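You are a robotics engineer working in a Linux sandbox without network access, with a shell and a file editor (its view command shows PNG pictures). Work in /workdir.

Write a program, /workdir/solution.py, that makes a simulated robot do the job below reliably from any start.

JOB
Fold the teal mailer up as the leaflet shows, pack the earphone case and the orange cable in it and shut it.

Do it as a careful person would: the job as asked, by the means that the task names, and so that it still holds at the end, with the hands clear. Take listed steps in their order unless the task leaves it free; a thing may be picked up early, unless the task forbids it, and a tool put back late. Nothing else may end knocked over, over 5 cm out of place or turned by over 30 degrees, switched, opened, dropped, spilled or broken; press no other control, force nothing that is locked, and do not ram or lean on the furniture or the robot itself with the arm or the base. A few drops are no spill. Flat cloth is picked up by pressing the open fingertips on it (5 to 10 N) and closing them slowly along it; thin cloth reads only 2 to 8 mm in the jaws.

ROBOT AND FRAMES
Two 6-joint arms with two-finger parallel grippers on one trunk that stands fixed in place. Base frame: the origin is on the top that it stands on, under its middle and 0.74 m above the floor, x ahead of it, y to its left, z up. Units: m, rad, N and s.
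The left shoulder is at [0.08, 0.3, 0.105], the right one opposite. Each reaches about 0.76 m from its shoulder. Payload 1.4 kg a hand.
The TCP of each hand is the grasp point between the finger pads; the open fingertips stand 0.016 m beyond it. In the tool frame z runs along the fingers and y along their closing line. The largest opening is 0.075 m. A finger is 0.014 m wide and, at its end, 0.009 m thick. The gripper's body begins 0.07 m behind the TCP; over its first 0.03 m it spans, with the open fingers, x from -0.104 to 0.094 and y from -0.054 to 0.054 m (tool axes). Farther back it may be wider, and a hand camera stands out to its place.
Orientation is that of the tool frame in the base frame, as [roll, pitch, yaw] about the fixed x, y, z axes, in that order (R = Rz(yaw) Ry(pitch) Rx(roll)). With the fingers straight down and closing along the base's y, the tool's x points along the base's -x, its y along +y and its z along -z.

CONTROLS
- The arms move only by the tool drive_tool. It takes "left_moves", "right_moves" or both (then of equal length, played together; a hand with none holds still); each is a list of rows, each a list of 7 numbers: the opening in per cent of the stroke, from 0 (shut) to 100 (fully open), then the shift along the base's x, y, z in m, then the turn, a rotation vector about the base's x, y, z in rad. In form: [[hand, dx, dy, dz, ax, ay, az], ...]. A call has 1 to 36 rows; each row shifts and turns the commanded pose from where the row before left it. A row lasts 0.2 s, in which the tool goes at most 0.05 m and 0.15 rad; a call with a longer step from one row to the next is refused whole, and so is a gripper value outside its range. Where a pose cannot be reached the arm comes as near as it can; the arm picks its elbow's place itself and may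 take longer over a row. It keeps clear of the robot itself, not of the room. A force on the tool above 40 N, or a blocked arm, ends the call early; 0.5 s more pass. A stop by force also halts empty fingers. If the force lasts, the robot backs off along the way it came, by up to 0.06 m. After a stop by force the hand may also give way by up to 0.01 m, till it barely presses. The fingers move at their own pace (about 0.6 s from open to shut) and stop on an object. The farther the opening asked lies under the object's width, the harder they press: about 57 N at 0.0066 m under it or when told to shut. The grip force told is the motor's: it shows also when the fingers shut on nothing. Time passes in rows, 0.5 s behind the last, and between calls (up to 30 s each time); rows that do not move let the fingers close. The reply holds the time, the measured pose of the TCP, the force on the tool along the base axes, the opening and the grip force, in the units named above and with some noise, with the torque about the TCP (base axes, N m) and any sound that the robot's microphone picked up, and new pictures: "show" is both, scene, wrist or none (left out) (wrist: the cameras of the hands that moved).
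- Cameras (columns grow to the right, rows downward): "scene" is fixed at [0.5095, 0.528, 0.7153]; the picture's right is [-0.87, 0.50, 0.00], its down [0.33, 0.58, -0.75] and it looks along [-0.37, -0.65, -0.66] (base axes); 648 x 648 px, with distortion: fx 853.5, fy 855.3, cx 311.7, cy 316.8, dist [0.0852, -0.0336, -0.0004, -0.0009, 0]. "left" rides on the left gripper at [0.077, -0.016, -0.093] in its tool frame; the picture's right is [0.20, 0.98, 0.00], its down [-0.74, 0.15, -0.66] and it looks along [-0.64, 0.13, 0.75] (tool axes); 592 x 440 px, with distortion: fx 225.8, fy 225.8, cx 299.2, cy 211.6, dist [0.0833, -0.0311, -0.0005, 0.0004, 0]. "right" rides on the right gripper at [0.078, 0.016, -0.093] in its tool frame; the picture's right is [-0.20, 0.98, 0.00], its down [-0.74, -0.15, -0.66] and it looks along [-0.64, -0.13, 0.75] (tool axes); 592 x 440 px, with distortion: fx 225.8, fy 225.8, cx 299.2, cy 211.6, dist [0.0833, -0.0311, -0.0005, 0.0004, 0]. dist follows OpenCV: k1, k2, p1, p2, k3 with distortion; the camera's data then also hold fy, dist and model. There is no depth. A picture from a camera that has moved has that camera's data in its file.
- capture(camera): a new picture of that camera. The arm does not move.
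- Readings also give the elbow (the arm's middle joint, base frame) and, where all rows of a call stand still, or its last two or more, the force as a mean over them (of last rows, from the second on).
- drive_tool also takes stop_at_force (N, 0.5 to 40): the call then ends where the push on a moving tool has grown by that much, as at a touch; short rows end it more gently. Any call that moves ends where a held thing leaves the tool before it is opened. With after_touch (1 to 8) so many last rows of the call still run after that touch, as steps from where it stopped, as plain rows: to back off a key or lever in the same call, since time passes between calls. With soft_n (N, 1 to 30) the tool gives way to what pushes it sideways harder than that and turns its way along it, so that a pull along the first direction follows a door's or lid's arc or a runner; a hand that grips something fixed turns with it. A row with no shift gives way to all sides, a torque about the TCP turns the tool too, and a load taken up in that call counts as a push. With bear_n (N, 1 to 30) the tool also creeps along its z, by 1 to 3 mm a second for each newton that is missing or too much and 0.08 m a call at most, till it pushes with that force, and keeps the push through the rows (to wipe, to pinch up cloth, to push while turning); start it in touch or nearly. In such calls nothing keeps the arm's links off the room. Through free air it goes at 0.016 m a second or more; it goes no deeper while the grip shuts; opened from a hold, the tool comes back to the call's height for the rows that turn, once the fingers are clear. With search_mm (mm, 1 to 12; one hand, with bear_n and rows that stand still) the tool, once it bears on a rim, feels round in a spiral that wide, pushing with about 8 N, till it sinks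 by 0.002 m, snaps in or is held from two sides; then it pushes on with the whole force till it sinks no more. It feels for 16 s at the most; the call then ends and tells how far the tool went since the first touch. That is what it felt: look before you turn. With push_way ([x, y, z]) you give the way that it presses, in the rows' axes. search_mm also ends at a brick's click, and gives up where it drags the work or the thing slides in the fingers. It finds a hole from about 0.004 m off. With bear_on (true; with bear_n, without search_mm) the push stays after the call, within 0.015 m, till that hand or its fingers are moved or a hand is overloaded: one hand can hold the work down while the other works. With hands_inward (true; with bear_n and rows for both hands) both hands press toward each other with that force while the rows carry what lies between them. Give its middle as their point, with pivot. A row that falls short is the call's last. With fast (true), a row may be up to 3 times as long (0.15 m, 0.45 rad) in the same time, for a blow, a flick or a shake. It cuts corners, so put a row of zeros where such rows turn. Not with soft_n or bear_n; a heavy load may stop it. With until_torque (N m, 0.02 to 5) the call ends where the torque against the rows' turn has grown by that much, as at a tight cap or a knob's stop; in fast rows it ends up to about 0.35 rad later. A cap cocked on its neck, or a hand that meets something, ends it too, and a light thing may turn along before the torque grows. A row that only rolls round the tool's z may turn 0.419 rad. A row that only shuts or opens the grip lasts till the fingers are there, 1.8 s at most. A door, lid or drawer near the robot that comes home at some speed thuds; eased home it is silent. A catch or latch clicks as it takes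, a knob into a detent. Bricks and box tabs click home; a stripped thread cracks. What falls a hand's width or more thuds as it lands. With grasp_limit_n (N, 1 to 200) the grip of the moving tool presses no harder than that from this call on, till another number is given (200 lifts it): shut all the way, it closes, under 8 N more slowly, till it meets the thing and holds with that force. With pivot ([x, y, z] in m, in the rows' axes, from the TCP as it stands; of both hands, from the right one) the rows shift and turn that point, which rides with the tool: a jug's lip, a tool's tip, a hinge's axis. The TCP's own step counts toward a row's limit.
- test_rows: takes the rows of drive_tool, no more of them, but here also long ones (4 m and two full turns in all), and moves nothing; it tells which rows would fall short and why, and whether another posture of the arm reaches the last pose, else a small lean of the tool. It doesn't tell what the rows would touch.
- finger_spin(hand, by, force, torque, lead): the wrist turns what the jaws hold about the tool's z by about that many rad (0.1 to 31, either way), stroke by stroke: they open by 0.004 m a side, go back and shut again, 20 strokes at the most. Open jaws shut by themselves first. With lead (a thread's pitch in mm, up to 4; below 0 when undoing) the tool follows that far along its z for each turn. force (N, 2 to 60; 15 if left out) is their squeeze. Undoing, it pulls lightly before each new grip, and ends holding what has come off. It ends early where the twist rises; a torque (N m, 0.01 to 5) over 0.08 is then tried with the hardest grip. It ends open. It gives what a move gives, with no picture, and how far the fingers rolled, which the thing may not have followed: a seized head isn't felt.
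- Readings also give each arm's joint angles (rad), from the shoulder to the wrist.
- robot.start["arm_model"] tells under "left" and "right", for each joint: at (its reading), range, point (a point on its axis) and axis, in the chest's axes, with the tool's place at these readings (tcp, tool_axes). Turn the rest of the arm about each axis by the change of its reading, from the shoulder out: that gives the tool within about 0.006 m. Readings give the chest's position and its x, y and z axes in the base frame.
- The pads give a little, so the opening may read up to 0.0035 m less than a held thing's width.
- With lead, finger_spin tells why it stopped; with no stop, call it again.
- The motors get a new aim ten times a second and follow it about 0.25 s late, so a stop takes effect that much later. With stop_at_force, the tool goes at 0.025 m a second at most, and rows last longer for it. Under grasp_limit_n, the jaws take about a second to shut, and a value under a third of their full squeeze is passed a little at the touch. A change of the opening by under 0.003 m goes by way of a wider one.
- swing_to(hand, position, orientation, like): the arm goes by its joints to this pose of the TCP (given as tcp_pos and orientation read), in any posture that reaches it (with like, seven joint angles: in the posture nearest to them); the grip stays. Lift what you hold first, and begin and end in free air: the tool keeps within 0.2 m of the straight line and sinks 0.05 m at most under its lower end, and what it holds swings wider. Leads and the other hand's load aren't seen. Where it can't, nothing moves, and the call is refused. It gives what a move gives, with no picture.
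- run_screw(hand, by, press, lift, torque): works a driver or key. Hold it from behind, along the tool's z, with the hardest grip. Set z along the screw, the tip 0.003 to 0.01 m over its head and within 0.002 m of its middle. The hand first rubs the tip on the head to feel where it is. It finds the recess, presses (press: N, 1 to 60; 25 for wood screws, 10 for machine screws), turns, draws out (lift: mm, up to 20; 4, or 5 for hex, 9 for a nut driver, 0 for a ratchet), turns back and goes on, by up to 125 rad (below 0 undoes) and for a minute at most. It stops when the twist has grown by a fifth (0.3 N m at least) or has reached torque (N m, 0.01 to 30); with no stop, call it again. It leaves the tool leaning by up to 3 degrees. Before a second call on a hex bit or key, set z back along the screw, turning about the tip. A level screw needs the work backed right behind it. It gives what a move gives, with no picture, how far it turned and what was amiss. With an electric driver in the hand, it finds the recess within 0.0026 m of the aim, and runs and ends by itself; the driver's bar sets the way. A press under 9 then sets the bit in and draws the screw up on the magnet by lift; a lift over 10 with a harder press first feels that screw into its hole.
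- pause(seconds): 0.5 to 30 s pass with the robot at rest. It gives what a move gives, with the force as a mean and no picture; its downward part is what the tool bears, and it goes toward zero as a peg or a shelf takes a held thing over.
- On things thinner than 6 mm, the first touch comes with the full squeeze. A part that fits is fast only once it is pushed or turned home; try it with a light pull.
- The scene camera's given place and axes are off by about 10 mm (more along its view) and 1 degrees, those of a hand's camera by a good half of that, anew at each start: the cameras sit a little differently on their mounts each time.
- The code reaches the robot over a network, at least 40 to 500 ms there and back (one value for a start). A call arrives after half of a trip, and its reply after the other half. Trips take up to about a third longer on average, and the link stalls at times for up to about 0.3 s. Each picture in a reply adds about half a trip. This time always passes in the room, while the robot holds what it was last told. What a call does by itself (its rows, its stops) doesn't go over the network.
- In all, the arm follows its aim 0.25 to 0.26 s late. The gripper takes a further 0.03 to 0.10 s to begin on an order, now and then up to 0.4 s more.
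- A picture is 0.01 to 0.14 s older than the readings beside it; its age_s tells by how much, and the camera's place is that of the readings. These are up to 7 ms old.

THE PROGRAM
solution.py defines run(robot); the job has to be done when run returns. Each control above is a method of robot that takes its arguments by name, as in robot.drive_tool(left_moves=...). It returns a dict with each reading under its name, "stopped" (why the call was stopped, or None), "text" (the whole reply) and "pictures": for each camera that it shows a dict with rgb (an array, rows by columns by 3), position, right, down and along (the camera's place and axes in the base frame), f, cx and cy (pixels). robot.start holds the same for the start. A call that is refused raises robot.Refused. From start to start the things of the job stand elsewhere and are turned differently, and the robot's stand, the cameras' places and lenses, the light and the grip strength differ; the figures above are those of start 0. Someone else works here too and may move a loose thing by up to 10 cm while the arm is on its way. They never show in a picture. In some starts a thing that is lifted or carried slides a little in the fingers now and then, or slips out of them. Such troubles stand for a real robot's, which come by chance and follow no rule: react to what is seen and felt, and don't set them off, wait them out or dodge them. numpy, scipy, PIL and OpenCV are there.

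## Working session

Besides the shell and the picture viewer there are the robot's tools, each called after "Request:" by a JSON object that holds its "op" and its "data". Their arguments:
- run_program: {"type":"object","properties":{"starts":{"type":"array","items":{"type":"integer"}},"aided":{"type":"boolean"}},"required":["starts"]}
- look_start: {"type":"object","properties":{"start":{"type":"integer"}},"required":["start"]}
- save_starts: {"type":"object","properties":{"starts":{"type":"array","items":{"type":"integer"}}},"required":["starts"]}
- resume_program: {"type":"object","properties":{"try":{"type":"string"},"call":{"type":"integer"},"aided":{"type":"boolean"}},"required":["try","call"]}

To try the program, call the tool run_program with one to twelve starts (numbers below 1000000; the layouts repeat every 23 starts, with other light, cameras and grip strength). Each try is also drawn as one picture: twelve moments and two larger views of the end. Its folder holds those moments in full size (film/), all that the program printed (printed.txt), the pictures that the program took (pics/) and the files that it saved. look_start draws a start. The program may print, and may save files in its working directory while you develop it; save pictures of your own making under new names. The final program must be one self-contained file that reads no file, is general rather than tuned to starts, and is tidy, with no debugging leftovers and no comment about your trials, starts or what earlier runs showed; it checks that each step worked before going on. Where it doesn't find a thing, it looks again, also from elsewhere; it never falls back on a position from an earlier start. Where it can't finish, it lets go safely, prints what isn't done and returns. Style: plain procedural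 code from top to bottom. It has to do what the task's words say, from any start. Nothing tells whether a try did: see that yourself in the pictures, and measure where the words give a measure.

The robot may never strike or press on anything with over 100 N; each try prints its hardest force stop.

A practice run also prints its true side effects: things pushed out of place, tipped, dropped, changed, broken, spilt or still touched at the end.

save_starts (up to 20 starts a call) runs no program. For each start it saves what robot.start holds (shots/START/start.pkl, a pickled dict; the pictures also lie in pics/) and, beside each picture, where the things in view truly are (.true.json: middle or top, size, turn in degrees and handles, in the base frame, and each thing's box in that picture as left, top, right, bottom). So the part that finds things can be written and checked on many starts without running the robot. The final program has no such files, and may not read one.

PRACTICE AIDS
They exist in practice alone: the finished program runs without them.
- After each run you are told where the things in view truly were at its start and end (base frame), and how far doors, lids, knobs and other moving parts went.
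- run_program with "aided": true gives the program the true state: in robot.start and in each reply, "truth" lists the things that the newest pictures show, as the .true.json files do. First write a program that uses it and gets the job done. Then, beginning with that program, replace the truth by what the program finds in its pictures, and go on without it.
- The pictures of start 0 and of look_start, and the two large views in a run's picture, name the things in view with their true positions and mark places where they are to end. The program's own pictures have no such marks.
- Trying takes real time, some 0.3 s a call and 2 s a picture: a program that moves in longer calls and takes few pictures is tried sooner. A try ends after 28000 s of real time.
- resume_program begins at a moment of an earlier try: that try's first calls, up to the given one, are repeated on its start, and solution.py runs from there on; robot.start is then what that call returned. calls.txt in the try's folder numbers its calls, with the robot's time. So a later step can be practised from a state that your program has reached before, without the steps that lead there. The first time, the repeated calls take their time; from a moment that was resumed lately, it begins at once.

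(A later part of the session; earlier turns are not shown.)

```bash
cd /workdir; cat src/a_core.py src/c_find.py src/e_close.py src/y_run.py
```

```text
"""Fold the teal mailer, pack the earphone case and the orange cable in it, and shut it.

Units are mm, degrees and N; only joint angles are in rad. A side s is 1 for the left and
-1 for the right. The mailer's frame has its origin under the middle of the bottom panel,
u toward the front wall, v to the left and z up. Poses are written for the left hand and
mirrored for the right one.
"""
from contextlib import suppress

import cv2
import numpy as np
from scipy.spatial.transform import Rotation

NAME = {1: 'left', -1: 'right', 0: 'scene'}
JOINTS = [0, 1, 3, 4, 5, 6]                      # the six joints among the seven readings
STIFFNESS = np.array([80, 80, 80, 10, 10, 10.])  # of the joints, N m per rad
TIP = 18                                         # from the TCP to the shut fingertips
OPEN = 75
DOWN = np.diag([-1., 1., -1.])
X, Y, Z = np.eye(3)
S = {}                                           # all that is known of the robot and the work


class Trouble(Exception):
    """A step did not work out."""


def require(condition, otherwise):
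    if not condition:
        raise Trouble(otherwise)


# ---------------------------------------------------------------- geometry

def turn(axis, degrees):
    return Rotation.from_rotvec(np.radians(degrees) * np.asarray(axis, float)).as_matrix()


def frame(rotation, origin):
    out = np.eye(4)
    out[:3, :3], out[:3, 3] = rotation, origin
    return out


def carried(frames, points):
    """The points as moved by one 4x4 frame, or each by its own."""
    return np.einsum('...ij,...j->...i', frames[..., :3, :3], points) + frames[..., :3, 3]


def turn_between(a, b):
    return Rotation.from_matrix(b[:3, :3] @ a[:3, :3].T).as_rotvec()


def linkage(points, axes, parents, angles, root=np.eye(4)):
    """The frames of hinged parts at these angles (rad), and the twist of each hinge."""
    frames = np.tile(np.eye(4), (len(axes), 1, 1))
    frames[:, :3, :3] = Rotation.from_rotvec(axes * angles[:, None]).as_matrix()
    frames[:, :3, 3] = points - carried(frames, points)
    for i, parent in enumerate(parents):
        frames[i] = (frames[parent] if parent >= 0 else root) @ frames[i]
    axes = np.einsum('kij,kj->ki', frames[:, :3, :3], axes)
    return frames, np.c_[np.cross(carried(frames, points), axes), axes]


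# ---------------------------------------------------------------- the mailer's blank

def cut_blank():
    """(name, side) -> (parent, hinge point, hinge axis, outline) of each panel, lying flat."""
    def oblong(u0, u1, v0, v1):
        return [(u0, v0), (u1, v0), (u1, v1), (u0, v1)]

    def both_sides(half):
        return half + [(u, -v) for u, v in half[::-1] if v]

    panels = {
        ('bottom', 0): (None, (0, 0), Z, oblong(-56.5, 56.5, -93.3, 93.3)),
        ('front', 0): (('bottom', 0), (56.5, 0), -Y,
                       both_sides([(56.5, 90), (118.7, 90), (118.7, 11), (111, 8), (108, 0)])),
        ('back', 0): (('bottom', 0), (-56.5, 0), Y, oblong(-119.2, -56.5, -90, 90)),
        ('lid', 0): (('back', 0), (-119.2, 0), Y, oblong(-229.1, -119.2, -82, 82)),
        ('tuck', 0): (('lid', 0), (-229.1, 0), Y,
                      both_sides([(-229.1, 77), (-268, 76), (-280, 71), (-285, 58)]))}
    ear = [(58.5, 90), (116, 90), (114.5, 118), (101, 142), (62.5, 142), (58.5, 138)]
    wing = [(-121, 82), (-124, 95), (-131, 108), (-146, 123), (-168, 135), (-203, 135), (-222, 82)]
    for s in (1, -1):
        for name, parent, hinge, outline in (
                ('front ear', ('front', 0), 90, ear),
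                ('back ear', ('back', 0), 90, [(-u, v) for u, v in ear]),
                ('outer', ('bottom', 0), 93.3, oblong(-57, 57, 93.3, 156.3)),
                ('top', ('outer', s), 156.3, oblong(-53.5, 53.5, 156.3, 163.2)),
                ('inner', ('top', s), 163.2, [(-53, 163.2), (53, 163.2), (50, 224), (-50, 224)]),
                ('wing', ('lid', 0), 82, wing)):
            panels[name, s] = (parent, (0, s * hinge), s * X, [(u, s * v) for u, v in outline])
    return panels


CARD = 3.0
PANELS = cut_blank()
KEYS = list(PANELS)
PARENTS = [KEYS.index(p[0]) if p[0] else -1 for p in PANELS.values()]
HINGE_POINTS = np.array([(*p[1], CARD / 2) for p in PANELS.values()])
HINGE_AXES = np.array([p[2] for p in PANELS.values()])


def index(name, s=1):
    return KEYS.index((name, 0) if (name, 0) in PANELS else (name.replace('_', ' '), s))


def mailer_frame(place):
    return frame(turn(Z, place[2]), (place[0], place[1], 0))


def folded(angles, place=(0, 0, 0)):
    return linkage(HINGE_POINTS, HINGE_AXES, PARENTS, np.radians(angles), mailer_frame(place))


def on(panel, u, v, off=0, **angles):
    """Where the blank's point (u, v), off outside the panel, lies once the creases stand at
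    these angles; and the way that folds the panel further."""
    all_angles = np.zeros(len(KEYS))
    for name, angle in angles.items():
        all_angles[index(name)] = angle
    part = folded(all_angles)[0][index(panel)]
    return carried(part, np.array([u, v, -off], float)), part[:3, 2]


# ---------------------------------------------------------------- the arms

def begin(robot):
    S.clear()
    hand = [2.5] * 6 + [3, 3, 5, 0.6, 0.6, 0.6]  # how far its joints and its camera's mount may be off
    S.update(robot=robot, reply=robot.start, arm={}, sent={}, goal={}, posture={}, adrift=set(), clicks=0, latched=set(),
             place=np.array([250., 0, 0]), angles=np.zeros(len(KEYS)), errors={s: np.zeros(12) for s in NAME},
             certainty=np.diag(np.array(hand + hand + [1] * 6 + [10, 10, 20, 1, 1, 1]) ** -2.))
    chest = np.array(robot.start['chest position'])
    for s in (1, -1):
        model = robot.start['arm_model'][NAME[s]]
        axes = np.array(model['axis'])[JOINTS]
        tool = Rotation.from_matrix(np.array(model['tool_axes']).T).as_matrix()
        S['arm'][s] = dict(at=np.array(model['at'])[JOINTS], limits=np.array(model['range'])[JOINTS],
                           points=1000 * (np.array(model['point'])[JOINTS] + chest),
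                           axes=axes / np.linalg.norm(axes, axis=1)[:, None],
                           tips=frame(tool, 1000 * (model['tcp'] + chest) + TIP * tool[:, 2]))
        S['sent'][s] = read_tcp(s)
        take_stock(s)


def call(control, **arguments):
    try:
        S['reply'] = getattr(S['robot'], control)(**arguments)
    except S['robot'].Refused as refusal:
        lose_track((1, -1))
        raise Trouble(f'the robot refused: {refusal}') from None
    S['clicks'] += (S['reply'].get('heard') or '').count('click')


def forward(s, q):
    """The frame of the fingertips at joint angles q, the joints' twists and the links' frames."""
    arm = S['arm'][s]
    links, twists = linkage(arm['points'], arm['axes'], range(-1, 5), q - arm['at'])
    return links[-1] @ arm['tips'], twists, links


def inverse(s, pose, q):
    """Joint angles near q that reach the pose; at a joint's limit the place goes before the turn."""
    low, high = (S['arm'][s]['limits'] + [0.02, -0.02]).T + joint_errors(s)
    for _ in range(40):
        tips, twists, _ = forward(s, q)
        miss = np.r_[pose[:3, 3] - tips[:3, 3], 40 * turn_between(tips, pose)]
        slopes = np.c_[twists[:, :3] + np.cross(twists[:, 3:], tips[:3, 3]), 40 * twists[:, 3:]]
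        for _ in range(2):
            step = np.linalg.solve(slopes @ slopes.T + np.eye(6), slopes @ miss)
            slopes[((q <= low) & (step < 0)) | ((q >= high) & (step > 0))] = 0
        q = np.clip(q + step * min(1, 0.3 / (np.abs(step).max() + 1e-9)), low, high)
        if np.abs(step).max() < 5e-4:
            break
    return q


def joint_errors(s):
    """By how much the joints truly stand beyond their readings, as the cameras have shown."""
    return np.radians(S['errors'][s][:6])


def read_joints(s):
    return np.array(S['reply'][NAME[s] + '_joint angles'])[JOINTS]


def read_tcp(s):
    return frame(Rotation.from_euler('xyz', S['reply'][NAME[s] + '_orientation']).as_matrix(),
                 1000 * np.array(S['reply'][NAME[s] + '_tcp_pos']))


def read_width(s):
    return 1000 * S['reply'][NAME[s] + '_gripper_width']


def fingertips(s):
    return forward(s, read_joints(s) + joint_errors(s))[0]


def take_stock(s):
    """Make the hand's goal the pose in which it stands."""
    S['posture'][s] = read_joints(s) + joint_errors(s)
    S['goal'][s] = (fingertips(s), min(OPEN, read_width(s)), np.zeros(3))


def lose_track(hands):
    """After a stop, the hands are told to be about where they stand."""
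    S['sent'].update({s: read_tcp(s) for s in hands})
    S['adrift'].update(hands)


def command(s, q, force):
    """The TCP pose to ask for so that the soft joints stand at q while the fingertips push."""
    tips, twists, _ = forward(s, q)
    torque = twists @ np.r_[force, np.cross(tips[:3, 3], force)] / 1000
    asked = np.clip(q + torque / STIFFNESS - joint_errors(s), *(S['arm'][s]['limits'] + [0.015, -0.015]).T)
    return forward(s, asked)[0] @ frame(np.eye(3), -TIP * Z)


def blend(a, b, share):
    rotation = Rotation.from_rotvec(share * turn_between(a, b)).as_matrix() @ a[:3, :3]
    return frame(rotation, a[:3, 3] + share * (b[:3, 3] - a[:3, 3]))


def plan(steps, speed):
    """One entry a row: side -> (TCP pose to ask for, opening)."""
    path = []
    for step in steps:
        hands = [s for s in (1, -1) if s in step]
        rows = step.get('rows', 1)
        for s in hands:
            (a, _, push_a), (b, _, push_b) = S['goal'][s], step[s]
            way = np.linalg.norm(b[:3, 3] - a[:3, 3] + 2.5 * (push_b - push_a))
            rows = max(rows, way / step.get('speed', speed), np.linalg.norm(turn_between(a, b)) / 0.13)
        rows = int(np.ceil(rows))
        for share in np.arange(1, rows + 1) / rows:
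            path.append({})
            for s in hands:
                (a, _, push_a), (b, width, push_b) = S['goal'][s], step[s]
                S['posture'][s] = inverse(s, blend(a, b, share), S['posture'][s])
                path[-1][s] = command(s, S['posture'][s], push_a + share * (push_b - push_a)), width
        S['goal'].update({s: step[s] for s in hands})
    return path


def send(path, hands, options):
    """Drive as much of the path as fits into one call; returns the entry that each row serves."""
    rows, serves = {s: [] for s in hands}, []
    for i, entry in enumerate(path):
        shift = {s: np.r_[(entry[s][0][:3, 3] - S['sent'][s][:3, 3]) / 1000,
                          turn_between(S['sent'][s], entry[s][0])] for s in hands}
        longest = 0.048 if i else 0.02
        n = 1 + int(max(max(np.linalg.norm(d[:3]) / longest, np.linalg.norm(d[3:]) / 0.148)
                        for d in shift.values()))
        if len(serves) + n > 36:
            break
        serves += [i] * n
        for s in hands:
            rows[s] += [[float(entry[s][1]) / OPEN * 100, *map(float, shift[s] / n)]] * n
            S['sent'][s] = entry[s][0]
    require(serves, 'a hand is far from where it should be')
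    call('drive_tool', **{NAME[s] + '_moves': rows[s] for s in hands}, **options)
    return serves


def move(*steps, speed=40, **options):
    """Lead the hands through the steps, at most speed mm a row.

    A step maps sides to goals, and may give its own 'speed' or a least number of 'rows'."""
    entry = {s: (S['sent'][s], S['goal'][s][1]) for s in (1, -1)}
    hands = [s for s in (1, -1) if any(s in step for step in steps)]
    path = [entry := entry | row for row in plan(steps, speed)]
    setbacks = 0
    while path:
        serves = send(path, hands, options)
        stopped = S['reply']['stopped']
        short = [line for line in S['reply']['text'].split('\n') if 'out of reach' in line]
        if not stopped and not short:
            path = path[serves[-1] + 1:]
            continue
        hands = [1, -1] if stopped else hands
        lose_track(hands)
        why = stopped or short[0]
        setbacks += 3 if stopped and 'held thing' not in stopped else 1
        if setbacks > 5:
            for s in hands:
                take_stock(s)
            raise Trouble(why)
        row = int(''.join(c for c in why.split('row ')[1].split()[0] if c.isdigit()))
        path = path[serves[min(row, len(serves)) - 1] + (not stopped):]


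def insist(*steps, until=lambda: False):
    """Take the steps one by one, asking each time for what the soft joints have given way."""
    lags = {s: np.zeros(6) for s in (1, -1)}
    for step in steps:
        move({s: (frame(Rotation.from_rotvec(lags[s][3:]).as_matrix() @ pose[:3, :3], pose[:3, 3] + lags[s][:3]), *rest)
              for s, (pose, *rest) in step.items()}, speed=10)
        for s, (pose, _, _) in step.items():
            miss = np.r_[pose[:3, 3] - fingertips(s)[:3, 3], turn_between(fingertips(s), pose)]
            lags[s] = np.clip(lags[s] + 0.7 * miss, *np.outer([-1, 1], [25, 25, 25, 0.2, 0.2, 0.2]))
        if until():
            break


def settle():
    """Find out where the hands that were stopped are told to be: in free air, midway between
    where they come to rest from one side and from the other."""
    while S['adrift']:
        s, rests = S['adrift'].pop(), []
        pose, width, _ = S['goal'][s]
        for way in (15, -15):
            move(*[goal(s, pose[:3, 3] + shift, pose[:3, :3], width) for shift in (way, 0)], speed=15)
            rests.append(read_tcp(s))
        S['sent'][s] = blend(*rests, 0.5)


def wait(seconds):
    call('pause', seconds=seconds)


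def lean(toward, tilt, yaw):
    """Fingers down at this yaw, then tilted so that the wrist goes toward that compass angle."""
    return turn(turn(Z, toward) @ Y, tilt) @ turn(Z, yaw) @ DOWN


def goal(s, point, rotation, width=0):
    """A step that puts the fingertips at a point of the base frame."""
    return {s: (frame(rotation, point), width, np.zeros(3))}


def at(s, point, rotation, width=0, pad=0, push=(0, 0, 0)):
    """A step in the mailer's frame: the spot pad aside from the middle between the fingertips
    goes to the point and pushes there."""
    mirror, mailer = np.diag([1, s, 1, 1]), mailer_frame(S['place'])
    pose = frame(rotation, np.asarray(point) - pad * rotation[:, 1])
    force = (mailer @ mirror)[:3, :3] @ push
    return {s: (mailer @ mirror @ pose @ mirror, float(np.clip(width, 0, OPEN)), force)}


def slow(step, speed):
    return step | {'speed': speed}


def lasting(step, rows):
    return step | {'rows': rows}


def judge(views, starts, doubt):
    """Fit the mailer to the views; returns how well they agree with it then, up to 1."""
    covered = match(views, starts, doubt)
    return min(covered, fit(views, doubt, (12, 8, 5, 4, 4)))


def survey(views):
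    """Seek the mailer all round its last place, with every crease in doubt that is not latched."""
    doubt = np.array([1. if s in S['latched'] and name != 'wing' else 15 for name, s in KEYS])
    doubt[0] = 0
    last = np.r_[S['place'], S['angles']]
    search(views, S['place'], (110, 110, 30), (10, 10, 6))
    require(judge(views, [last, np.r_[S['place'], S['angles']]], doubt) > 0.45, 'the mailer is not seen lying as it should')
< truncated lines 364-366 >
...ted):
    before = np.r_[S['place'], S['angles']]
    doubt = np.array([15. if name == 'wing' else 3 for name, _ in KEYS])
    doubt[0] = 0
    for name, degrees in expected.items():
        for s in [side] if side else [1, -1]:
            S['angles'][index(name, s)], doubt[index(name, s)] = degrees, 15
    after = np.r_[S['place'], S['angles']]
    if judge(views, [after, (before + after) / 2, before] if expected else [after], doubt) < 0.62:
        S.update(place=after[:3], angles=after[3:])
        survey(views)


def look(side=0, **expected):
    """Look at the mailer from where the hands are. The creases named have been worked on and
    should stand at about these angles."""
    S['views'] = take(1, -1, 0)
    interpret(S['views'], side, expected)


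def angle(name, s=1):
    return S['angles'][index(name, s)]


# ---------------------------------------------------------------- the table and the loose things

TABLE = np.moveaxis(np.mgrid[-60:480:2., -700:600:2.], 0, -1)
SIZES = {'earphone case': (62, 46, 20), 'orange cable': (102, 29, 19)}


def from_above(view, image, z, outside=0):
    """The image as a map of the level plane at height z."""
    pixels, depths = project(view, camera(view)[0], np.dstack([TABLE, np.full(TABLE.shape[:2], z)]))
    return np.where(depths > 20, pick(image.astype(np.float32), pixels, outside), outside)


def table_edge(views, axis):
    """The x (axis 0) or y (axis 1) at which the table's pale top meets the wooden strip along its
    front or its left side; inf if that is not in sight."""
    def mapped(view, image):
        return np.moveaxis(from_above(view, image & (view['hidden'] == 0), 0), axis, 0) > 0.5

    cells, places = np.moveaxis(TABLE, axis, 0)[6:-6, :, [axis, 1 - axis]], []
    for view in views:
        red, green, _ = view['rgb']
        strip, top = mapped(view, red > 1.55 * green), mapped(view, (np.abs(np.log(red / green)) < 0.25) & (green > 70))
        meets = top[:-12] & top[3:-9] & ~strip[5:-7] & strip[6:-6] & strip[9:-3] & (np.abs(cells[..., 1]) < 340)
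        places += [place - [1, 30] for place in cells[meets] if place[0] > 220]
    if len(places) < 30:
        return np.inf
    out, along = np.transpose(places)
    lines = [(np.median(out - slope * along), slope) for slope in np.arange(-0.08, 0.081, 0.005)]
    return min(lines, key=lambda line: np.minimum(np.abs(out - line[0] - line[1] * along), 8).mean() + 5 * abs(line[1]))[0]


def spot(thing, views):
    """(x, y, yaw, share in sight) of the thing in the view that shows most of it, or None."""
    length, width, height = SIZES[thing]
    best = None
    for view in views:
        red, green, blue = view['rgb']
        warm, yellow = np.log(red / green), np.log(green / blue)
        top = TABLE[..., 0] < S['edge']
        if thing == 'earphone case':
            coloured = (yellow < -0.22) & (warm > 0.02) & (warm - yellow > 0.42)
        else:
            coloured = (warm > 0.33) & (yellow > 0.45) & (yellow > 0.7 * warm)
            top &= TABLE[..., 1] < S['left edge'] - 15  # the wooden strip has nearly the cable's colour
        layers = [cv2.morphologyEx(np.uint8(from_above(view, coloured, z) > 0.5), cv2.MORPH_CLOSE, np.ones((6, 6)))
                  for z in (0.3 * height, 0.75 * height)]
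        count, labels = cv2.connectedComponents(cv2.morphologyEx(layers[0] & layers[1] & top, cv2.MORPH_OPEN, np.ones((3, 3))))
        for label in range(1, count):
            cells = TABLE[labels == label]
            (x, y), (a, b), yaw = cv2.minAreaRect(cells.astype(np.float32))
            a, b, yaw = (a, b, yaw) if a > b else (b, a, yaw + 90)
            share = 4 * len(cells) / (length * width)
            slant = np.hypot(*(view['camera'][:2, 3] - (x, y))) / view['camera'][2, 3]
            worth = min(share, 0.7) - 0.1 * (view['side'] == 0) - slant / 25
            if share > 0.1 and a < 1.4 * length and b < width + 22 and slant < 2.5 and (not best or worth > best[0]):
                best = worth, np.array([x, y, yaw, share])


# ---------------------------------------------------------------- packing

def overshoot(thing, seen):
    """How far the thing reaches out of the space that the wings and the tuck flap leave in the box."""
    corners = (CUBE * SIZES[thing] / 2) @ turn(Z, seen[2]).T + [*seen[:2], 0]
    return (np.abs(in_mailer(corners)[:, :2] - [-4, 0]) - [54, 79]).max()


def in_box(s, u, v, share, z, width=0):
    """The hand on its way down to (u, v); toward the back wall it leans, to keep off the lid."""
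    return at(s, (4 + share * (u - 4), v, z), turn(Y, share * np.interp(u, (-26, 13), (13, -2))) @ lean(90, 0, -90), width)


def lower(s, u, v, width):
    move(in_box(s, u, v, 0.5, 50, width), in_box(s, u, v, 0.85, 28, width), slow(in_box(s, u, v, 1, 6, width), 8), speed=15)


def lift_out(s, u, v, width, grip):
    move(lasting(in_box(s, u, v, 1, 6, width), 5), in_box(s, u, v, 0.85, 30, width), in_box(s, u, v, 0.5, 50, width),
         in_box(s, u, v, 0.2, 90, width), speed=15, grasp_limit_n=grip)


def fetch(thing, seen):
    """Bring the thing from the table to over the box; returns the hand that has it."""
    s = 1 if seen[1] > S['place'][1] else -1
    move(aside(-s), aside(s))
    seen, _, rotation = pick_up(thing, s, [(0, -50 * s)])
    try:
        move(at(s, (0, 250, 75), lean(90, 0, -80)) | watch(-s), speed=30)
        look()
        check_hold(thing, s)
        move(at(s, (4, 190, 90), lean(90, 0, -90)) | aside(-s), peer(s, 0), speed=30)
    except Trouble:
        if holds(thing, s):
            move(at(s, (0, 250, 90), lean(90, 0, -80)), speed=20)
            put_down(s, seen, rotation)
        raise
    return s


def pack(thing, u, v):
    """Lay the thing on the mailer's bottom, its length along v."""
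    S['views'] = []
    seen = find(thing)
    if overshoot(thing, seen) > 25:
        s = fetch(thing, seen)
    else:
        s, (u_now, v_now, _) = 1, in_mailer([*seen[:2], 0])
        move(watch(s), peer(s))
        if overshoot(thing, seen) < 0:
            return move(watch(s))
        lower(s, np.clip(u_now, -30, 22), np.clip(v_now, 0, 35), 50)
        lift_out(s, np.clip(u_now, -30, 22), np.clip(v_now, 0, 35), 0, 30)
    check_hold(thing, s)
    width = read_width(s) + 8
    move(in_box(s, u, v, 0.2, 90))
    lower(s, u, v, 0)
    lift_out(s, u, v, width, 200)
    move(peer(s))
    S['views'] = take(s)
    seen = spot(thing, S['views'])
    move(both(watch))
    look()
    require(seen is not None and overshoot(thing, seen) < 4, f'the {thing} does not lie well in the box')


# ---------------------------------------------------------------- the lid

def on_lid(up, v, off=-1.5, lid=0):
    return on('lid', -119.2 - up, v, off, back=88, lid=lid)[0]


def crease(moment, degrees, arm):
    """The force that bends a fresh crease, which yields at this moment (N m)."""
    return 1000 * moment * np.interp(degrees, (-5, 12, 45, 90, 150), (0, 0.9, 1, 1.2, 1.5)) / arm


def lid_grip(s, push=(0, 0, 0), width=0, v=62, up=42):
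    return sideways(s, on_lid(up, v), width, push=push)


def wing_grip(s, push=(0, 0, 0), width=0):
    return sideways(s, on_lid(44, 58, -3), width, tilt=70, push=push)


def holding(s, push=(0, 0, 0)):
    """A step in which the shut hand stays where it is and pushes."""
    return {s: (S['goal'][s][0], 0, mailer_frame(S['place'])[:3, :3] @ push)}


def grip_lid(s):
    move(lid_grip(s, width=OPEN, v=165, up=75), slow(lid_grip(s, width=OPEN), 20),
         *shutting(lambda width: lid_grip(s, width=width)))
    require(read_width(s) > 1.2, 'the lid is not in the jaws')


def release_lid(s):
    move(*[lid_grip(s, width=width) for width in (8, 16, 26, 40)], lid_grip(s, width=40, v=165, up=75))


def fold_wing(s, hold):
    """Fold the wing onto the lid and pinch it there, while the other hand holds the lid."""
    def fold(degrees, arm=38, up=54, off=3, load=1):
        point, way = on('wing', -119.2 - up, 82 + arm, off, back=88, wing=degrees)
        push = way * crease(0.09, degrees, arm) * load
        point = point + (6 * push[0] - 1.5 * push[1]) * X
        thick = np.interp(degrees, (70, 110), (9, 0))
        width = np.clip(point[0] - thick - on_lid(up, 0, 0)[0] + min(22, (150 - degrees) * 0.6), 0, OPEN)
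        return (sideways(s, point, width, width / 2 + thick, 0, np.interp(degrees, (75, 135), (61, 70)), push=push)
                | hold(-s, push * [-1, 1, 0]))

    move(sideways(s, (-85, 170, 130), 0, 9), fold(-20, off=10))
    move(fold(0), fold(12), fold(30), speed=10)
    for step in (fold(50), fold(70), fold(90), fold(110, 36, 52), fold(130, 33, 49, load=0.4)):
        move(step, speed=10)
    move(*[wing_grip(s, width=width) | hold(-s) for width in (24, 16, 11, 7, 4, 0, 0)], speed=12)


def release_wing(s):
    def behind(width, v, up=42):
        return sideways(s, on_lid(up, v, 0), width, 2 - width / 2, 0, np.interp(v, (60, 110), (70, 60)))

    move(behind(12, 58), behind(25, 61), behind(40, 67), behind(52, 80), behind(55, 105, 48), behind(55, 160, 75), speed=20)


def break_tuck(s):
    """Push the tuck flap over once, while the other hand holds the lid."""
    def fold(degrees):
        point, way = on('tuck', -269, 5, np.interp(degrees, (0, 90), (1, 6)), back=88, lid=2, tuck=degrees)
        push = way * crease(0.22, degrees, 40)
        return sideways(s, point + push[0] * X, 0, 9, -10, push=push) | holding(-s, push * [-1, 0, 0])

    take_stock(-s)
    rest = holding(-s)
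    move(sideways(s, (-82, 160, 200), 0, 9, -10), sideways(s, (-82, 5, 213), 0, 9, -10))
    insist(*map(fold, range(0, 101, 10)), until=lambda: fingertips(s)[2, 3] < 192)
    move(sideways(s, (-45, 10, 205), 0, 9, -10) | rest, sideways(s, (-50, 30, 235), 0, 9, -10), speed=12)
    move(sideways(s, (-40, 170, 200), OPEN), profile(s))
    look(tuck=48)


def corner(s, lid, tuck, push, slack=0):
    """The front pad's edge lies on the tuck flap and the rear pad's, but for the slack, on the lid."""
    front = on('tuck', -263, 5, back=88, lid=lid, tuck=tuck)[0]
    behind, inward = on('lid', -195, 5, back=88, lid=lid)
    across, _, up = turn(Y, lid - 36).T
    width = min(OPEN, (front - behind) @ inward / (across @ inward) + slack)
    return sideways(s, front + 6 * up, width, width / 2, lid - 36, push=push)


def take_corner(s):
    """Press the tuck flap down until the jaws have the lid's corner between them."""
    def fold(degrees, slack=18):
        return corner(s, 2, degrees, -Z * np.interp(degrees, (45, 100), (0, 5)), slack)

    move(sideways(s, (-40, 170, 200), 60, 30, -20), sideways(s, (-48, 30, 235), 60, 30, -34), fold(25))
    insist(*map(fold, (45, 60, 72, 84, 95, 101)))
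    move(lasting(corner(s, 2, 102, -6 * Z, 8), 2), lasting(corner(s, 2, 102, -6 * Z), 3))
    release_wing(-s)
    move(lasting(corner(s, 2, 114, -6 * Z), 4) | profile(-s))
    look(tuck=112, wing=103, lid=8)
    require(angle('tuck') > 98, 'the tuck flap is not held in')
    require(min(angle('wing', 1), angle('wing', -1)) > 80, 'a wing of the lid stands out')


def profile(s):
    """A pose from which the hand's camera sees the lid and its tuck flap edge on."""
    return sideways(s, (0, 170, 150), OPEN, tilt=55)


def shut_lid(s):
    """Swing the lid down with the tuck flap held in, bearing down on it so that the box stays put."""
    def swing(lid):
        forward, _, outward = turn(Y, lid - 2).T
        return lasting(corner(s, lid, 114, forward - np.interp(lid, (15, 45, 70), (5.5, 3, 2)) * outward), 2)

    def press(lid, up, width, roll, force):
        return sideways(s, on_lid(up, 5, 4, lid), width, -width / 2 - 2, roll, push=(0, 0, -force))

    for lid in (8, 16, 26, 36, 46, 54, 62, 69, 76):
        move(swing(lid), speed=12)
    look(lid=76, tuck=100)
    move(lasting(press(77, 76, 52, 25, 3), 4))
    move(lasting(press(80, 70, 56, 5, 3), 3), lasting(press(85, 66, 58, -8, 4), 3))
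    move(press(92, 64, 60, -15, 8), speed=8)
    wait(8)
    move(slow(sideways(s, (7, 5, 78), 60, -32, -15), 10), sideways(s, (20, 12, 150), 60, -32, tilt=50))
    move(both(watch))
    look(lid=94, tuck=86)


def lid_is_shut():
    return angle('lid') > 84 and angle('tuck') > 68 and min(angle('wing', 1), angle('wing', -1)) > 55


def hold_lid():
    require(angle('lid') < 25, 'the lid does not stand open')
    grip_lid(-1)
    check_unmoved()
    carry(working_place(), lambda: lid_grip(-1) | profile(1))
    look()


def fold_wings():
    fold_wing(1, lid_grip)
    release_lid(-1)
    fold_wing(-1, wing_grip)
    release_wing(1)
    move(profile(1))
    S['angles'][index('wing', -1)] = 170
    look(side=1, wing=100)
    require(angle('wing') > 75, "the lid's wing stands out")


def bend_tuck():
    for _ in range(4):
        if angle('tuck') > 35:
            return
        break_tuck(1)
    raise Trouble('the tuck flap does not bend')


def close_lid():
    if not lid_is_shut():
        hold_lid()
        fold_wings()
        bend_tuck()
        take_corner(1)
        shut_lid(1)
    require(lid_is_shut(), 'the lid is not down with its flaps inside')


# ---------------------------------------------------------------- the job

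JOB = [('finding the mailer', find_blank),
       ('clearing the way', park_case),
       ("laying the mailer at the table's edge", calibrate_at_edge),
       ('lifting the lid', lift_lid),
       ('raising the back wall', raise_back),
       ('raising the front wall', raise_front),
       ('setting the back wall upright', set_back),
       ('folding in the left ears', fold_ears, 1),
       ('folding in the right ears', fold_ears, -1),
       ('rolling the left wall', roll_side, 1),
       ('rolling the right wall', roll_side, -1),
       ('squaring the box', centre),
       ('packing the earphone case', pack, 'earphone case', 13, 32),
       ('packing the orange cable', pack, 'orange cable', -26, 14),
       ('shutting the lid', close_lid)]


def regroup():
    """After a setback: take the hands away and see afresh how things stand."""
    withdraw()
    S['views'] = take(1, -1, 0)
    if 'edge' in S:
        survey(S['views'])
        if S['edge'] - S['place'][0] < 60 or angle('back') > 35:
            move(both(watch))
            look()


def attempt(words, step, *arguments):
    """Whether the step works out within a few tries."""
    for setbacks in range(5):
        try:
            if setbacks:
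                regroup()
            settle()
            step(*arguments)
            return True
        except Trouble as trouble:
            print(f'Trouble in {words}: {trouble}')
    return False


def run(robot):
    begin(robot)
    for number, step in enumerate(JOB):
        if not attempt(*step):
            with suppress(Trouble):
                withdraw()
            print('Not done:', ', '.join(words for words, *_ in JOB[number:]))
            return
    move(both(aside))
    print('The mailer is folded, packed and shut.')
```

```bash
cd /workdir; cat src/b_vision.py; cat dev/feas.py; cat dev/mk.py; cat dev/pl.sh; cat /tmp/f7.py
```

```text
# ---------------------------------------------------------------- pictures

def sample_blank():
    """A map of the flat blank (2 cells a mm), points along the panels' rims and points on them."""
    chart = np.full((840, 940), -1, np.int8)
    rim = []
    for k, (_, _, _, outline) in enumerate(PANELS.values()):
        corners = np.array(outline, float)
        cv2.fillPoly(chart, [np.round(16 * (corners[:, ::-1] + [235, 295])).astype(np.int32)], k, shift=3)
        sense = np.sign(cv2.contourArea(corners.astype(np.float32), True))
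        for a, b in zip(corners, np.roll(corners, -1, 0)):
            length = np.linalg.norm(b - a)
            count = max(1, int(length / 4))
            outward = sense * np.array([b[1] - a[1], a[0] - b[0]]) / length
            rim += [(k, *(a + (b - a) * (i + 0.5) / count), 0, *outward, 0) for i in range(count)]
    cells = np.mgrid[10:840:28, 8:940:28].reshape(2, -1).T
    cells = cells[chart[tuple(cells.T)] >= 0]
    rim = np.array(rim)
    return (chart, rim[:, 0].astype(int), rim[:, 1:4], rim[:, 4:],
            chart[tuple(cells.T)], np.c_[cells / 2 - [295, 235], np.full(len(cells), CARD / 2)])


CHART, RIM_PANEL, RIM, RIM_OUTWARD, SPOT_PANEL, SPOTS = sample_blank()
CUT = CHART[tuple(np.round(2 * ((RIM + 2 * RIM_OUTWARD)[:, :2] + [295, 235])).astype(int).T)] < 0
FOLLOWS = np.eye(len(KEYS), dtype=bool)          # [a, b]: panel a moves with the crease of b
for _child, _parent in enumerate(PARENTS[1:], 1):
    FOLLOWS[_child] |= FOLLOWS[_parent]
CORNERS = np.array([(*corner, CARD / 2) for panel in PANELS.values() for corner in panel[3]])
CORNER_PANEL = np.repeat(range(len(KEYS)), [len(panel[3]) for panel in PANELS.values()])
CUBE = np.array([(x, y, z) for x in (-1, 1) for y in (-1, 1) for z in (-1, 1)])


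def make_view(s, picture):
    """A picture without its distortion, with colour maps and the readings that go with it."""
    lens = np.array([[picture['f'], 0, picture['cx']], [0, picture.get('fy', picture['f']), picture['cy']], [0, 0, 1]])
    rgb = cv2.undistort(picture['rgb'], lens, np.array(picture.get('dist', np.zeros(5)), float))
    red, green, blue = cv2.split(cv2.GaussianBlur(rgb.astype(np.float32), (0, 0), 0.7) + 6)
    axes = Rotation.from_matrix(np.c_[picture['right'], picture['down'], picture['along']]).as_matrix()
    view = dict(side=s, lens=lens, camera=frame(axes, 1000 * np.array(picture['position'])), rgb=(red, green, blue),
                teal=np.log(green / red) - 2 * np.maximum(0, np.log(blue / green) - 0.15),
                joints={h: read_joints(h) for h in (1, -1)}, widths={h: read_width(h) for h in (1, -1)})
    view['hidden'] = robot_mask(view) | cv2.dilate(np.uint8(rgb.max(2) == 0), np.ones((7, 7)))
    return view


def take(*sides):
    """New views from these cameras, once the arms have come to rest."""
    wait(0.5)
    return [make_view(s, S['robot'].capture(camera=NAME[s])['pictures'][NAME[s]]) for s in sides]


def camera(view, errors=None, slack=0):
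    """The camera's true frame, and how it moves with each joint's error and with those of its mount."""
    s = view['side']
    errors = S['errors'][s] if errors is None else errors
    pose = view['camera'] @ frame(Rotation.from_rotvec(np.radians(errors[9:])).as_matrix(), errors[6:9])
    twists = np.zeros((6, 6))
    if s:
        tips, twists, _ = forward(s, view['joints'][s] + np.radians(errors[:6] + slack))
        pose = tips @ np.linalg.inv(forward(s, view['joints'][s])[0]) @ pose
    axes = pose[:3, :3].T
    return pose, np.r_[np.radians(twists), np.c_[axes, 0 * axes], np.radians(np.c_[np.cross(pose[:3, 3], axes), axes])]


def project(view, pose, points):
    """The pixels of points, and their depths."""
    seen = (points - pose[:3, 3]) @ pose[:3, :3] @ view['lens'].T
    return seen[..., :2] / np.maximum(seen[..., 2:], 1), seen[..., 2]


def pick(image, pixels, outside=0):
    """The image's values at these pixels."""
    if not pixels.size:
        return np.zeros(pixels.shape[:-1])
    flat = np.clip(pixels, -9, 9999).reshape(-1, pixels.shape[-2], 2).astype(np.float32)
    values = cv2.remap(image, flat, None, cv2.INTER_LINEAR, borderMode=cv2.BORDER_CONSTANT, borderValue=outside)
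    return values.reshape(pixels.shape[:-1])


def robot_mask(view):
    """Where the robot itself may stand in the picture."""
    finger = np.array([(7, 0, -1), (7, 4, -1), (-7, 0, -1), (-7, 4, -1), (8, 12, -28),
                       (10, 0, -84), (10, 20, -84), (-62, 0, -84), (-62, 20, -84)])
    solids = [CUBE * [42, 42, 40] + [0, 0, 40], CUBE * [20, 20, 400] + [0, 0, 400]]
    for s in (1, -1):
        tips, _, links = forward(s, view['joints'][s] + joint_errors(s))
        parts = [(finger + [0, view['widths'][s] / 2, 0]) * [1, side, 1] for side in (1, -1)]
        parts.append(CUBE * [36, 54, 20] + [-18, 0, -105])
        if s != view['side']:
            parts += [CUBE * [55, 20, 22] + [45, -16 * s, -125], CUBE * [32, 32, 45] + [0, 0, -140]]
            hubs = carried(links, S['arm'][s]['points'])
            solids += [np.r_[a + 30 * CUBE, b + 30 * CUBE] for a, b in zip(hubs, hubs[1:])]
        solids += [carried(tips, part) for part in parts]
    mask, pose = np.zeros(view['teal'].shape, np.uint8), camera(view)[0]
    for solid in solids:
        pixels, depths = project(view, pose, solid)
        if (depths > 10).sum() > 2:
            cv2.fillConvexPoly(mask, cv2.convexHull(pixels[depths > 10].astype(np.int32)), 1)
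    return cv2.dilate(mask, np.ones((11, 11)))


def first_hit(frames, eye, points):
    """How far along the way from the eye to each point the mailer is first met (1 is at the point)."""
    eyes = np.einsum('kji,kj->ki', frames[:, :3, :3], eye - frames[:, :3, 3])
    ways = (points - eye) @ frames[:, :3, :3]
    shares = (CARD * (eyes[:, 2:] > CARD / 2) - eyes[:, 2:]) / (ways[..., 2] + 1e-9)
    cells = 2 * (eyes[:, None, :2] + shares[..., None] * ways[..., :2] + [295, 235])
    cells = np.clip(np.round(cells), 0, np.array(CHART.shape) - 1).astype(int)
    met = (CHART[cells[..., 0], cells[..., 1]] == np.arange(len(frames))[:, None]) & (shares > 0)
    return np.where(met, shares, np.inf).min(0)


def visible_rim(view, pose, frames):
    """The rim points in sight: panel, place, pixel, the picture's outward direction there,
    pixels a mm along the rim, and whether no card lies behind."""
    eye, parts = pose[:3, 3], frames[RIM_PANEL]
    upper = np.einsum('kj,kj->k', frames[:, :3, 2], eye - frames[:, :3, 3]) > CARD / 2
    points = carried(parts, RIM + np.outer(upper[RIM_PANEL], CARD * Z))
    outward = np.einsum('nij,nj->ni', parts[:, :3, :3], RIM_OUTWARD)
    along = np.cross(parts[:, :3, 2], outward)
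    pixels, depths = project(view, pose, points)
    across = (project(view, pose, points + along)[0] - pixels)[:, ::-1] * [1, -1]
    scale = np.linalg.norm(across, axis=1) + 1e-9
    spread = ((project(view, pose, points + outward)[0] - pixels) * across).sum(1) / scale
    i = np.flatnonzero((depths > 25) & (np.abs(spread) > 0.08) & (pick(view['hidden'], pixels, 1) == 0))
    hits = first_hit(frames, eye, points[i] - outward[i])
    i = i[(hits > 0.99) & np.isfinite(hits)]
    aside = np.cross(points[i] - eye, along[i])
    aside *= (np.sign((aside * outward[i]).sum(1)) / np.linalg.norm(aside, axis=1))[:, None]
    free = np.isinf(first_hit(frames, eye, points[i] + aside * np.maximum(2, 3 * depths[i, None] / view['lens'][0, 0])))
    return RIM_PANEL[i], points[i], pixels[i], across[i] * (np.sign(spread) / scale)[i, None], scale[i], free


def find_edges(view, pixels, across, reach):
    """How many pixels beyond each rim point the teal ends, and whether it does within reach."""
    offsets = np.arange(-reach - 3, reach + 4.)
    lines = pixels[:, None] + offsets[:, None] * across[:, None]
    teal = pick(view['teal'], lines) > 0.4
    level = pick(view['rgb'][1] - view['rgb'][0], lines)
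    fall = level[:, :-2] - level[:, 2:]
    ends = teal[:, :-6] & ~teal[:, 6:] & (pick(view['hidden'], lines, 1)[:, 3:-3] == 0)
    score = ends * np.clip(fall[:, 2:-2] / np.maximum(level[:, :-6] + 8, 8), 0, 1) * (1 - np.abs(offsets[3:-3]) / (2 * reach))
    best, n = score.argmax(1), np.arange(len(pixels))
    before, peak, after = fall[n, best + 1], fall[n, best + 2], fall[n, best + 3]
    fine = np.clip((before - after) / np.minimum(2 * (before - 2 * peak + after), -1e-3), -1, 1)
    return offsets[best + 3] + fine, score[n, best] > 0.1


def fit(views, doubt, reaches=(18, 12, 8, 5, 4, 4), learn=False):
    """Bring the mailer's place and creases to where the views show them; doubt is by how many
    degrees each crease may be off. With learn, the errors of joints and mounts are kept too.
    Returns the share of the mailer's outline that is found where it should be."""
    n, sides = 3 + len(KEYS), list(NAME)
    prior = np.r_[S['place'], S['angles'], *S['errors'].values(), np.zeros(6 * len(views))]
    weights = np.diag(np.r_[30, 30, 10, np.maximum(doubt, 0.01), np.ones(36), np.full(6 * len(views), 0.2)] ** -2.)
    weights[n:n + 36, n:n + 36] = S['certainty']
    x = prior.copy()
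    for reach in reaches:
        frames, hinges = folded(x[3:n], x[:3])
        whole = np.array([[1, 0, 0, 0, 0, 0], [0, 1, 0, 0, 0, 0], np.radians([x[1], -x[0], 0, 0, 0, 1])])
        slopes, misses, trusts, expected = [], [], [], 1e-9
        for k, view in enumerate(views):
            own, play = n + 12 * sides.index(view['side']), n + 36 + 6 * k
            pose, twists = camera(view, x[own:own + 12], x[play:play + 6])
            panel, points, pixels, across, scale, free = visible_rim(view, pose, frames)
            miss, found = find_edges(view, pixels, across, reach)
            pull = np.stack([((project(view, pose, points + 0.1 * e)[0] - pixels) * across).sum(1) / 0.1 for e in (X, Y, Z)], 1)
            wrench = np.c_[pull, np.cross(points, pull)]
            slope = np.zeros((len(points), len(x)))
            slope[:, :3] = wrench @ whole.T
            slope[:, 3:n] = np.radians(wrench @ hinges.T) * FOLLOWS[panel]
            slope[:, own:own + 12] = -wrench @ twists.T
            slope[:, play:play + 6] = slope[:, own:own + 6]
            trust, used = np.minimum(1, scale / 1.5), found & free
            slopes.append(slope[used]), misses.append(miss[used]), trusts.append(trust[used])
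            expected += trust[free].sum()
        slope, miss, trust = np.concatenate(slopes), np.concatenate(misses), np.concatenate(trusts)
        change, spread = np.zeros(len(x)), max(reach / 5, 0.8)
        for _ in range(6):
            weight = trust / (1 + ((miss - slope @ change) / spread) ** 2) / (2 * spread) ** 2
            certainty = slope.T @ (slope * weight[:, None]) + weights
            change = np.linalg.solve(certainty, slope.T @ (weight * miss) + weights @ (prior - x))
        x += change
    S.update(place=x[:3], angles=x[3:n])
    if learn:
        S['errors'] = dict(zip(sides, x[n:n + 36].reshape(3, 12)))
        S['certainty'] = np.linalg.inv(np.linalg.inv(certainty)[n:n + 36, n:n + 36])
    return trust[np.abs(miss - slope @ change) < 1.5].sum() / expected


def evidence(view):
    """1 where the picture is teal, 0 where the robot may hide the mailer, -1 elsewhere."""
    return cv2.GaussianBlur(np.where(view['teal'] > 0.4, 1, view['hidden'] - 1.).astype(np.float32), (0, 0), 3)


def silhouette(view, pose, frames):
    """The mailer's shape in the picture, at a quarter of its size."""
    shape = np.zeros(np.array(view['teal'].shape) // 4, np.uint8)
    seen = (carried(frames[CORNER_PANEL], CORNERS) - pose[:3, 3]) @ pose[:3, :3] @ view['lens'].T
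    for corners in np.split(seen, np.flatnonzero(np.diff(CORNER_PANEL)) + 1):
        if corners[:, 2].min() < 15:
            shares = np.linspace(0, 1, 12)[:, None]
            corners = (corners[:, None] + shares * (np.roll(corners, -1, 0) - corners)[:, None]).reshape(-1, 3)
            corners = corners[corners[:, 2] >= 15]
        if len(corners) > 2:
            cv2.fillPoly(shape, [(4 * (corners[:, :2] / corners[:, 2:] - 1.5)).astype(np.int32)], 1, shift=4)
    return shape


def cut_edge(view, pose, frames, panel, lines):
    """How well the panel's cut edge lies on the thin pale lines of the picture."""
    own, eye = CUT & (RIM_PANEL == panel), pose[:3, 3]
    points = carried(frames[panel], RIM[own] + CARD / 2 * Z)
    outward, sight = RIM_OUTWARD[own] @ frames[panel, :3, :3].T, eye - points
    pixels, depths = project(view, pose, points)
    facing = (outward * sight).sum(1) > 0.25 * np.linalg.norm(sight, axis=1)
    return pick(lines, pixels[facing & (depths > 25) & (first_hit(frames, eye, points + outward) > 0.98)]).sum()


def pale_lines(view):
    """Up to 1 on thin pale lines within the teal, a little below 0 on plain teal."""
    closed = cv2.morphologyEx(view['teal'], cv2.MORPH_CLOSE, np.ones((7, 7)))
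    lines = cv2.dilate(np.clip((closed - view['teal']) / 0.25, 0, 1), np.ones((3, 3)))
    return cv2.GaussianBlur(((lines - 0.3) * (closed > 0.4) * (view['hidden'] == 0)).astype(np.float32), (0, 0), 1)


def match(views, starts, doubt):
    """From each start (place and creases), climb to where the mailer's shape covers the teal
    best, and keep the best; then try all angles of the doubtful flaps. Returns the share of
    the teal that this explains."""
    maps = [cv2.resize(evidence(view), None, fx=0.25, fy=0.25, interpolation=cv2.INTER_AREA) for view in views]
    maps = [teal / max(teal[teal > 0].sum(), 600) for teal in maps]
    poses = [camera(view)[0] for view in views]
    spread = np.r_[20, 20, 8, doubt]
    loose = np.flatnonzero(spread > 4)

    def worth(x):
        frames = folded(x[3:], x[:3])[0]
        covered = sum((teal * silhouette(view, pose, frames)).sum() for view, pose, teal in zip(views, poses, maps))
        return covered - 0.006 * np.log1p(((x - starts[0])[loose] / spread[loose]) ** 2).sum()

    ends = []
    for x in starts:
        best = worth(x)
        for size in (1.6, 0.8, 0.8, 0.4, 0.4, 0.2):
            for k in loose:
                for step in np.outer([1, -1], size * spread[k] * np.eye(len(x))[k]):
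                    while (gain := worth(x + step) - best) > 0:
                        x, best = x + step, best + gain
        ends.append((best, x))
    x = max(ends, key=lambda end: end[0])[1]
    lines = [pale_lines(view) for view in views]
    for flap in set(loose[3:] - 3) - set(PARENTS) - {index('inner', 1), index('inner', -1)}:
        trials = [np.where(np.arange(len(x)) == 3 + flap, degrees, x) for degrees in range(-84, 174, 4)]
        x = max(trials, key=lambda x: worth(x) + 0.003 * sum(
            cut_edge(view, pose, folded(x[3:], x[:3])[0], flap, line) for view, pose, line in zip(views, poses, lines)))
    S.update(place=x[:3], angles=x[3:])
    return worth(x) / (sum(teal[teal > 0].sum() for teal in maps) + 1e-9)


def search(views, centre, spans, steps):
    """Put the mailer at that place of a grid where it covers the most teal."""
    spots = carried(folded(S['angles'])[0][SPOT_PANEL], SPOTS)
    xs, ys, yaws = (c + np.arange(-span, span + 1, step) for c, span, step in zip(centre, spans, steps))
    shifts = np.array([(x, y, 0) for x in xs for y in ys])
    scores = np.zeros((len(yaws), len(shifts)))
    for view in views:
        pose, teal = camera(view)[0], evidence(view)
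        for i, yaw in enumerate(yaws):
            scores[i] += pick(teal, project(view, pose, shifts[:, None] + spots @ turn(Z, yaw).T)[0]).sum(1)
    i, j = np.unravel_index(scores.argmax(), scores.shape)
    S['place'] = np.array([*shifts[j, :2], yaws[i]], float)
"""feasibility of a stage as a function of the mailer's place"""
exec(open('/workdir/dev/off.py').read()); exec(open('/workdir/dev/clear.py').read())
import copy
REC={}
def move(*steps,speed=40,**o):
    f=sys._getframe(1)
    while f.f_code.co_name in ('press_down','push_home','carry','insist','<lambda>'): f=f.f_back
    tag=f'{f.f_code.co_name}:{f.f_lineno-f.f_code.co_firstlineno}'
    for step in steps:
        for s in (1,-1):
            if s not in step: continue
            a=S['goal'][s][0]; n=max(1,int(np.linalg.norm(turn_between(a,step[s][0]))/0.5+np.linalg.norm((a-step[s][0])[:3,3])/80))
            for sh in np.arange(1,n+1)/n:
                g=blend(a,step[s][0],sh); q=S['posture'][s]=inverse(s,g,S['posture'][s]); tips=forward(s,q)[0]
                _,tw,_=forward(s,q); F=step[s][2]; tq=tw@np.r_[F,np.cross(tips[:3,3],F)]/1000
                c=clearance(s,q+tq/STIFFNESS-joint_errors(s)); e=np.linalg.norm(tips[:3,3]-g[:3,3]); an=np.degrees(np.linalg.norm(turn_between(tips,g)))
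                r=REC.setdefault((tag,s),[999,0,0]); r[0]=min(r[0],c)
                if sh==1: r[1]=max(r[1],e); r[2]=max(r[2],an)
            S['goal'][s]=step[s]
def fingertips(s): return S['goal'][s][0]
def wait(x): pass
def settle(): pass
def take(*a): return []
def take_stock(s): pass
def read_width(s): return 9
def look(side=0,**k):
    for n,d in k.items():
        for s in [side] if side else [1,-1]: S['angles'][index(n,s)]=d
def require(c,w): pass
def holds(*a): return True
def state(run,stage):
    snaps=pickle.load(open(run_dir(run)+'/snaps.pkl','rb')); S.clear(); S.update(clicks=0,latched=set(),adrift=set()); S.update(copy.deepcopy(snaps[stage][1])); REC.clear()
def worst(lim=12,ang=6):
    return ' '.join(f"{t}{NAME[s][0]}({r[0]:.0f},{r[1]:.0f},{r[2]:.0f})" for (t,s),r in REC.items() if r[0]<lim or r[1]>1.5 or r[2]>ang)
def summary(): 
    v=np.array(list(REC.values())); return v[:,0].min(),v[:,1].max(),v[:,2].max()
from scipy.spatial import ConvexHull
def hand_gap(s,tips,width,panels):
    fr=folded(S['angles'],S['place'])[0]; ks=[index(*p) for p in panels]
    P=np.r_[carried(fr[RIM_PANEL],RIM)[np.isin(RIM_PANEL,ks)],carried(fr[SPOT_PANEL],SPOTS)[np.isin(SPOT_PANEL,ks)]]
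    P=carried(np.linalg.inv(tips),P)
    finger=np.array([(7,0,-1),(7,4,-1),(-7,0,-1),(-7,4,-1),(8,12,-28),(10,0,-84),(10,20,-84),(-62,0,-84),(-62,20,-84)])
    parts=[(finger+[0,width/2,0])*[1,side,1] for side in (1,-1)]+[CUBE*[36,54,20]+[-18,0,-105],CUBE*[55,20,22]+[45,-16*s,-125],CUBE*[32,32,45]+[0,0,-140]]
    return min((P@h[:,:3].T+h[:,3]).max(1).min() for h in (ConvexHull(p).equations for p in parts))
def along(s,steps,panels,n=5):
    out=[]
    for step in steps:
        a=S['goal'][s][0]; r=[999,999,0]
        for sh in np.arange(1,n+1)/n:
            g=blend(a,step[s][0],sh); q=S['posture'][s]=inverse(s,g,S['posture'][s]); tips=forward(s,q)[0]
            r=[min(r[0],clearance(s,q-joint_errors(s))),min(r[1],hand_gap(s,tips,step[s][1],panels)),max(r[2],np.degrees(np.linalg.norm(turn_between(tips,g))))]
        S['goal'][s]=step[s]; out.append('(%d,%d,%d)'%tuple(r))
    return ' '.join(out)
#!/usr/bin/env python3
"""mk.py [truth] [last=stage] [from=run:stage] [skip=a,b]"""
import sys,glob,pickle,base64,zlib
A=dict((a.split('=')+[1])[:2] for a in sys.argv[1:])
src=''.join(open(f).read() for f in sorted(glob.glob('/workdir/src/[a-y]_*.py')))+open('/workdir/dev/truth.py').read()+open('/workdir/dev/shim.py').read()
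res=None
if 'exp' in A: src+=open('/workdir/dev/'+A['exp']+'.py').read()
if 'from' in A:
    r,st=A['from'].split(':'); blobs=[]
    for d in sum((sorted(glob.glob(f'/workdir/runs/{x}*')) for x in r.split(',')),[]):
        s=pickle.load(open(d+'/snaps.pkl','rb'))
        if st in s: blobs.append(s[st]); print(d.split('/')[-1],s[st][2],end='; ')
    res=base64.b64encode(zlib.compress(pickle.dumps(blobs))).decode()
src+=f"\nTRUTH={'truth' in A}\nLAST={A.get('last')!r}\nSKIP={A.get('skip','').split(',')!r}\nPICS={A.get('pics','').split(',')!r}\nRESUME={res!r}\n"
compile(src,'solution.py','exec'); open('/workdir/solution.py','w').write(src); print('built',src.count('\n'))
#!/bin/bash
/workdir/dev/pr.sh "$@" | sed -E 's/ (C[lr]|E[BF][lr]|I[lr]|O[lr])=[0-9]+//g'
exec(open('/workdir/dev/feas.py').read())
def bring_to_edge(least_x=0): S['place']=np.array([max(S['edge']-17,least_x),32,0.])
def spot(t,v): return np.array({'earphone case':(232,295,100,.8),'orange cable':(200,-420,70,.8)}[t],float)
def reachable(*a): return True
def find(t): return spot(t,0)
def press_side(s,c): _ps(s,c); S['clicks']+=2
exec(open('/workdir/src/d_steps.py').read().split('def press_side')[1].split('def roll_side')[0].join(['def _ps','']))
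for e in (365,347,325,315,300):
    state('092_start25','back'); S['views']=[]; S['edge']=e; S['errors']={s:np.zeros(12) for s in NAME}; print('EDGE',e)
    for w,fn,*a in JOB[3:]:
        REC.clear(); 
        if 'left wall' in w: S['angles'][index('back')]=75; S['angles'][index('wing',1)]=20
        fn(*a); print('  ',w,S['place'],worst(14,12))
```

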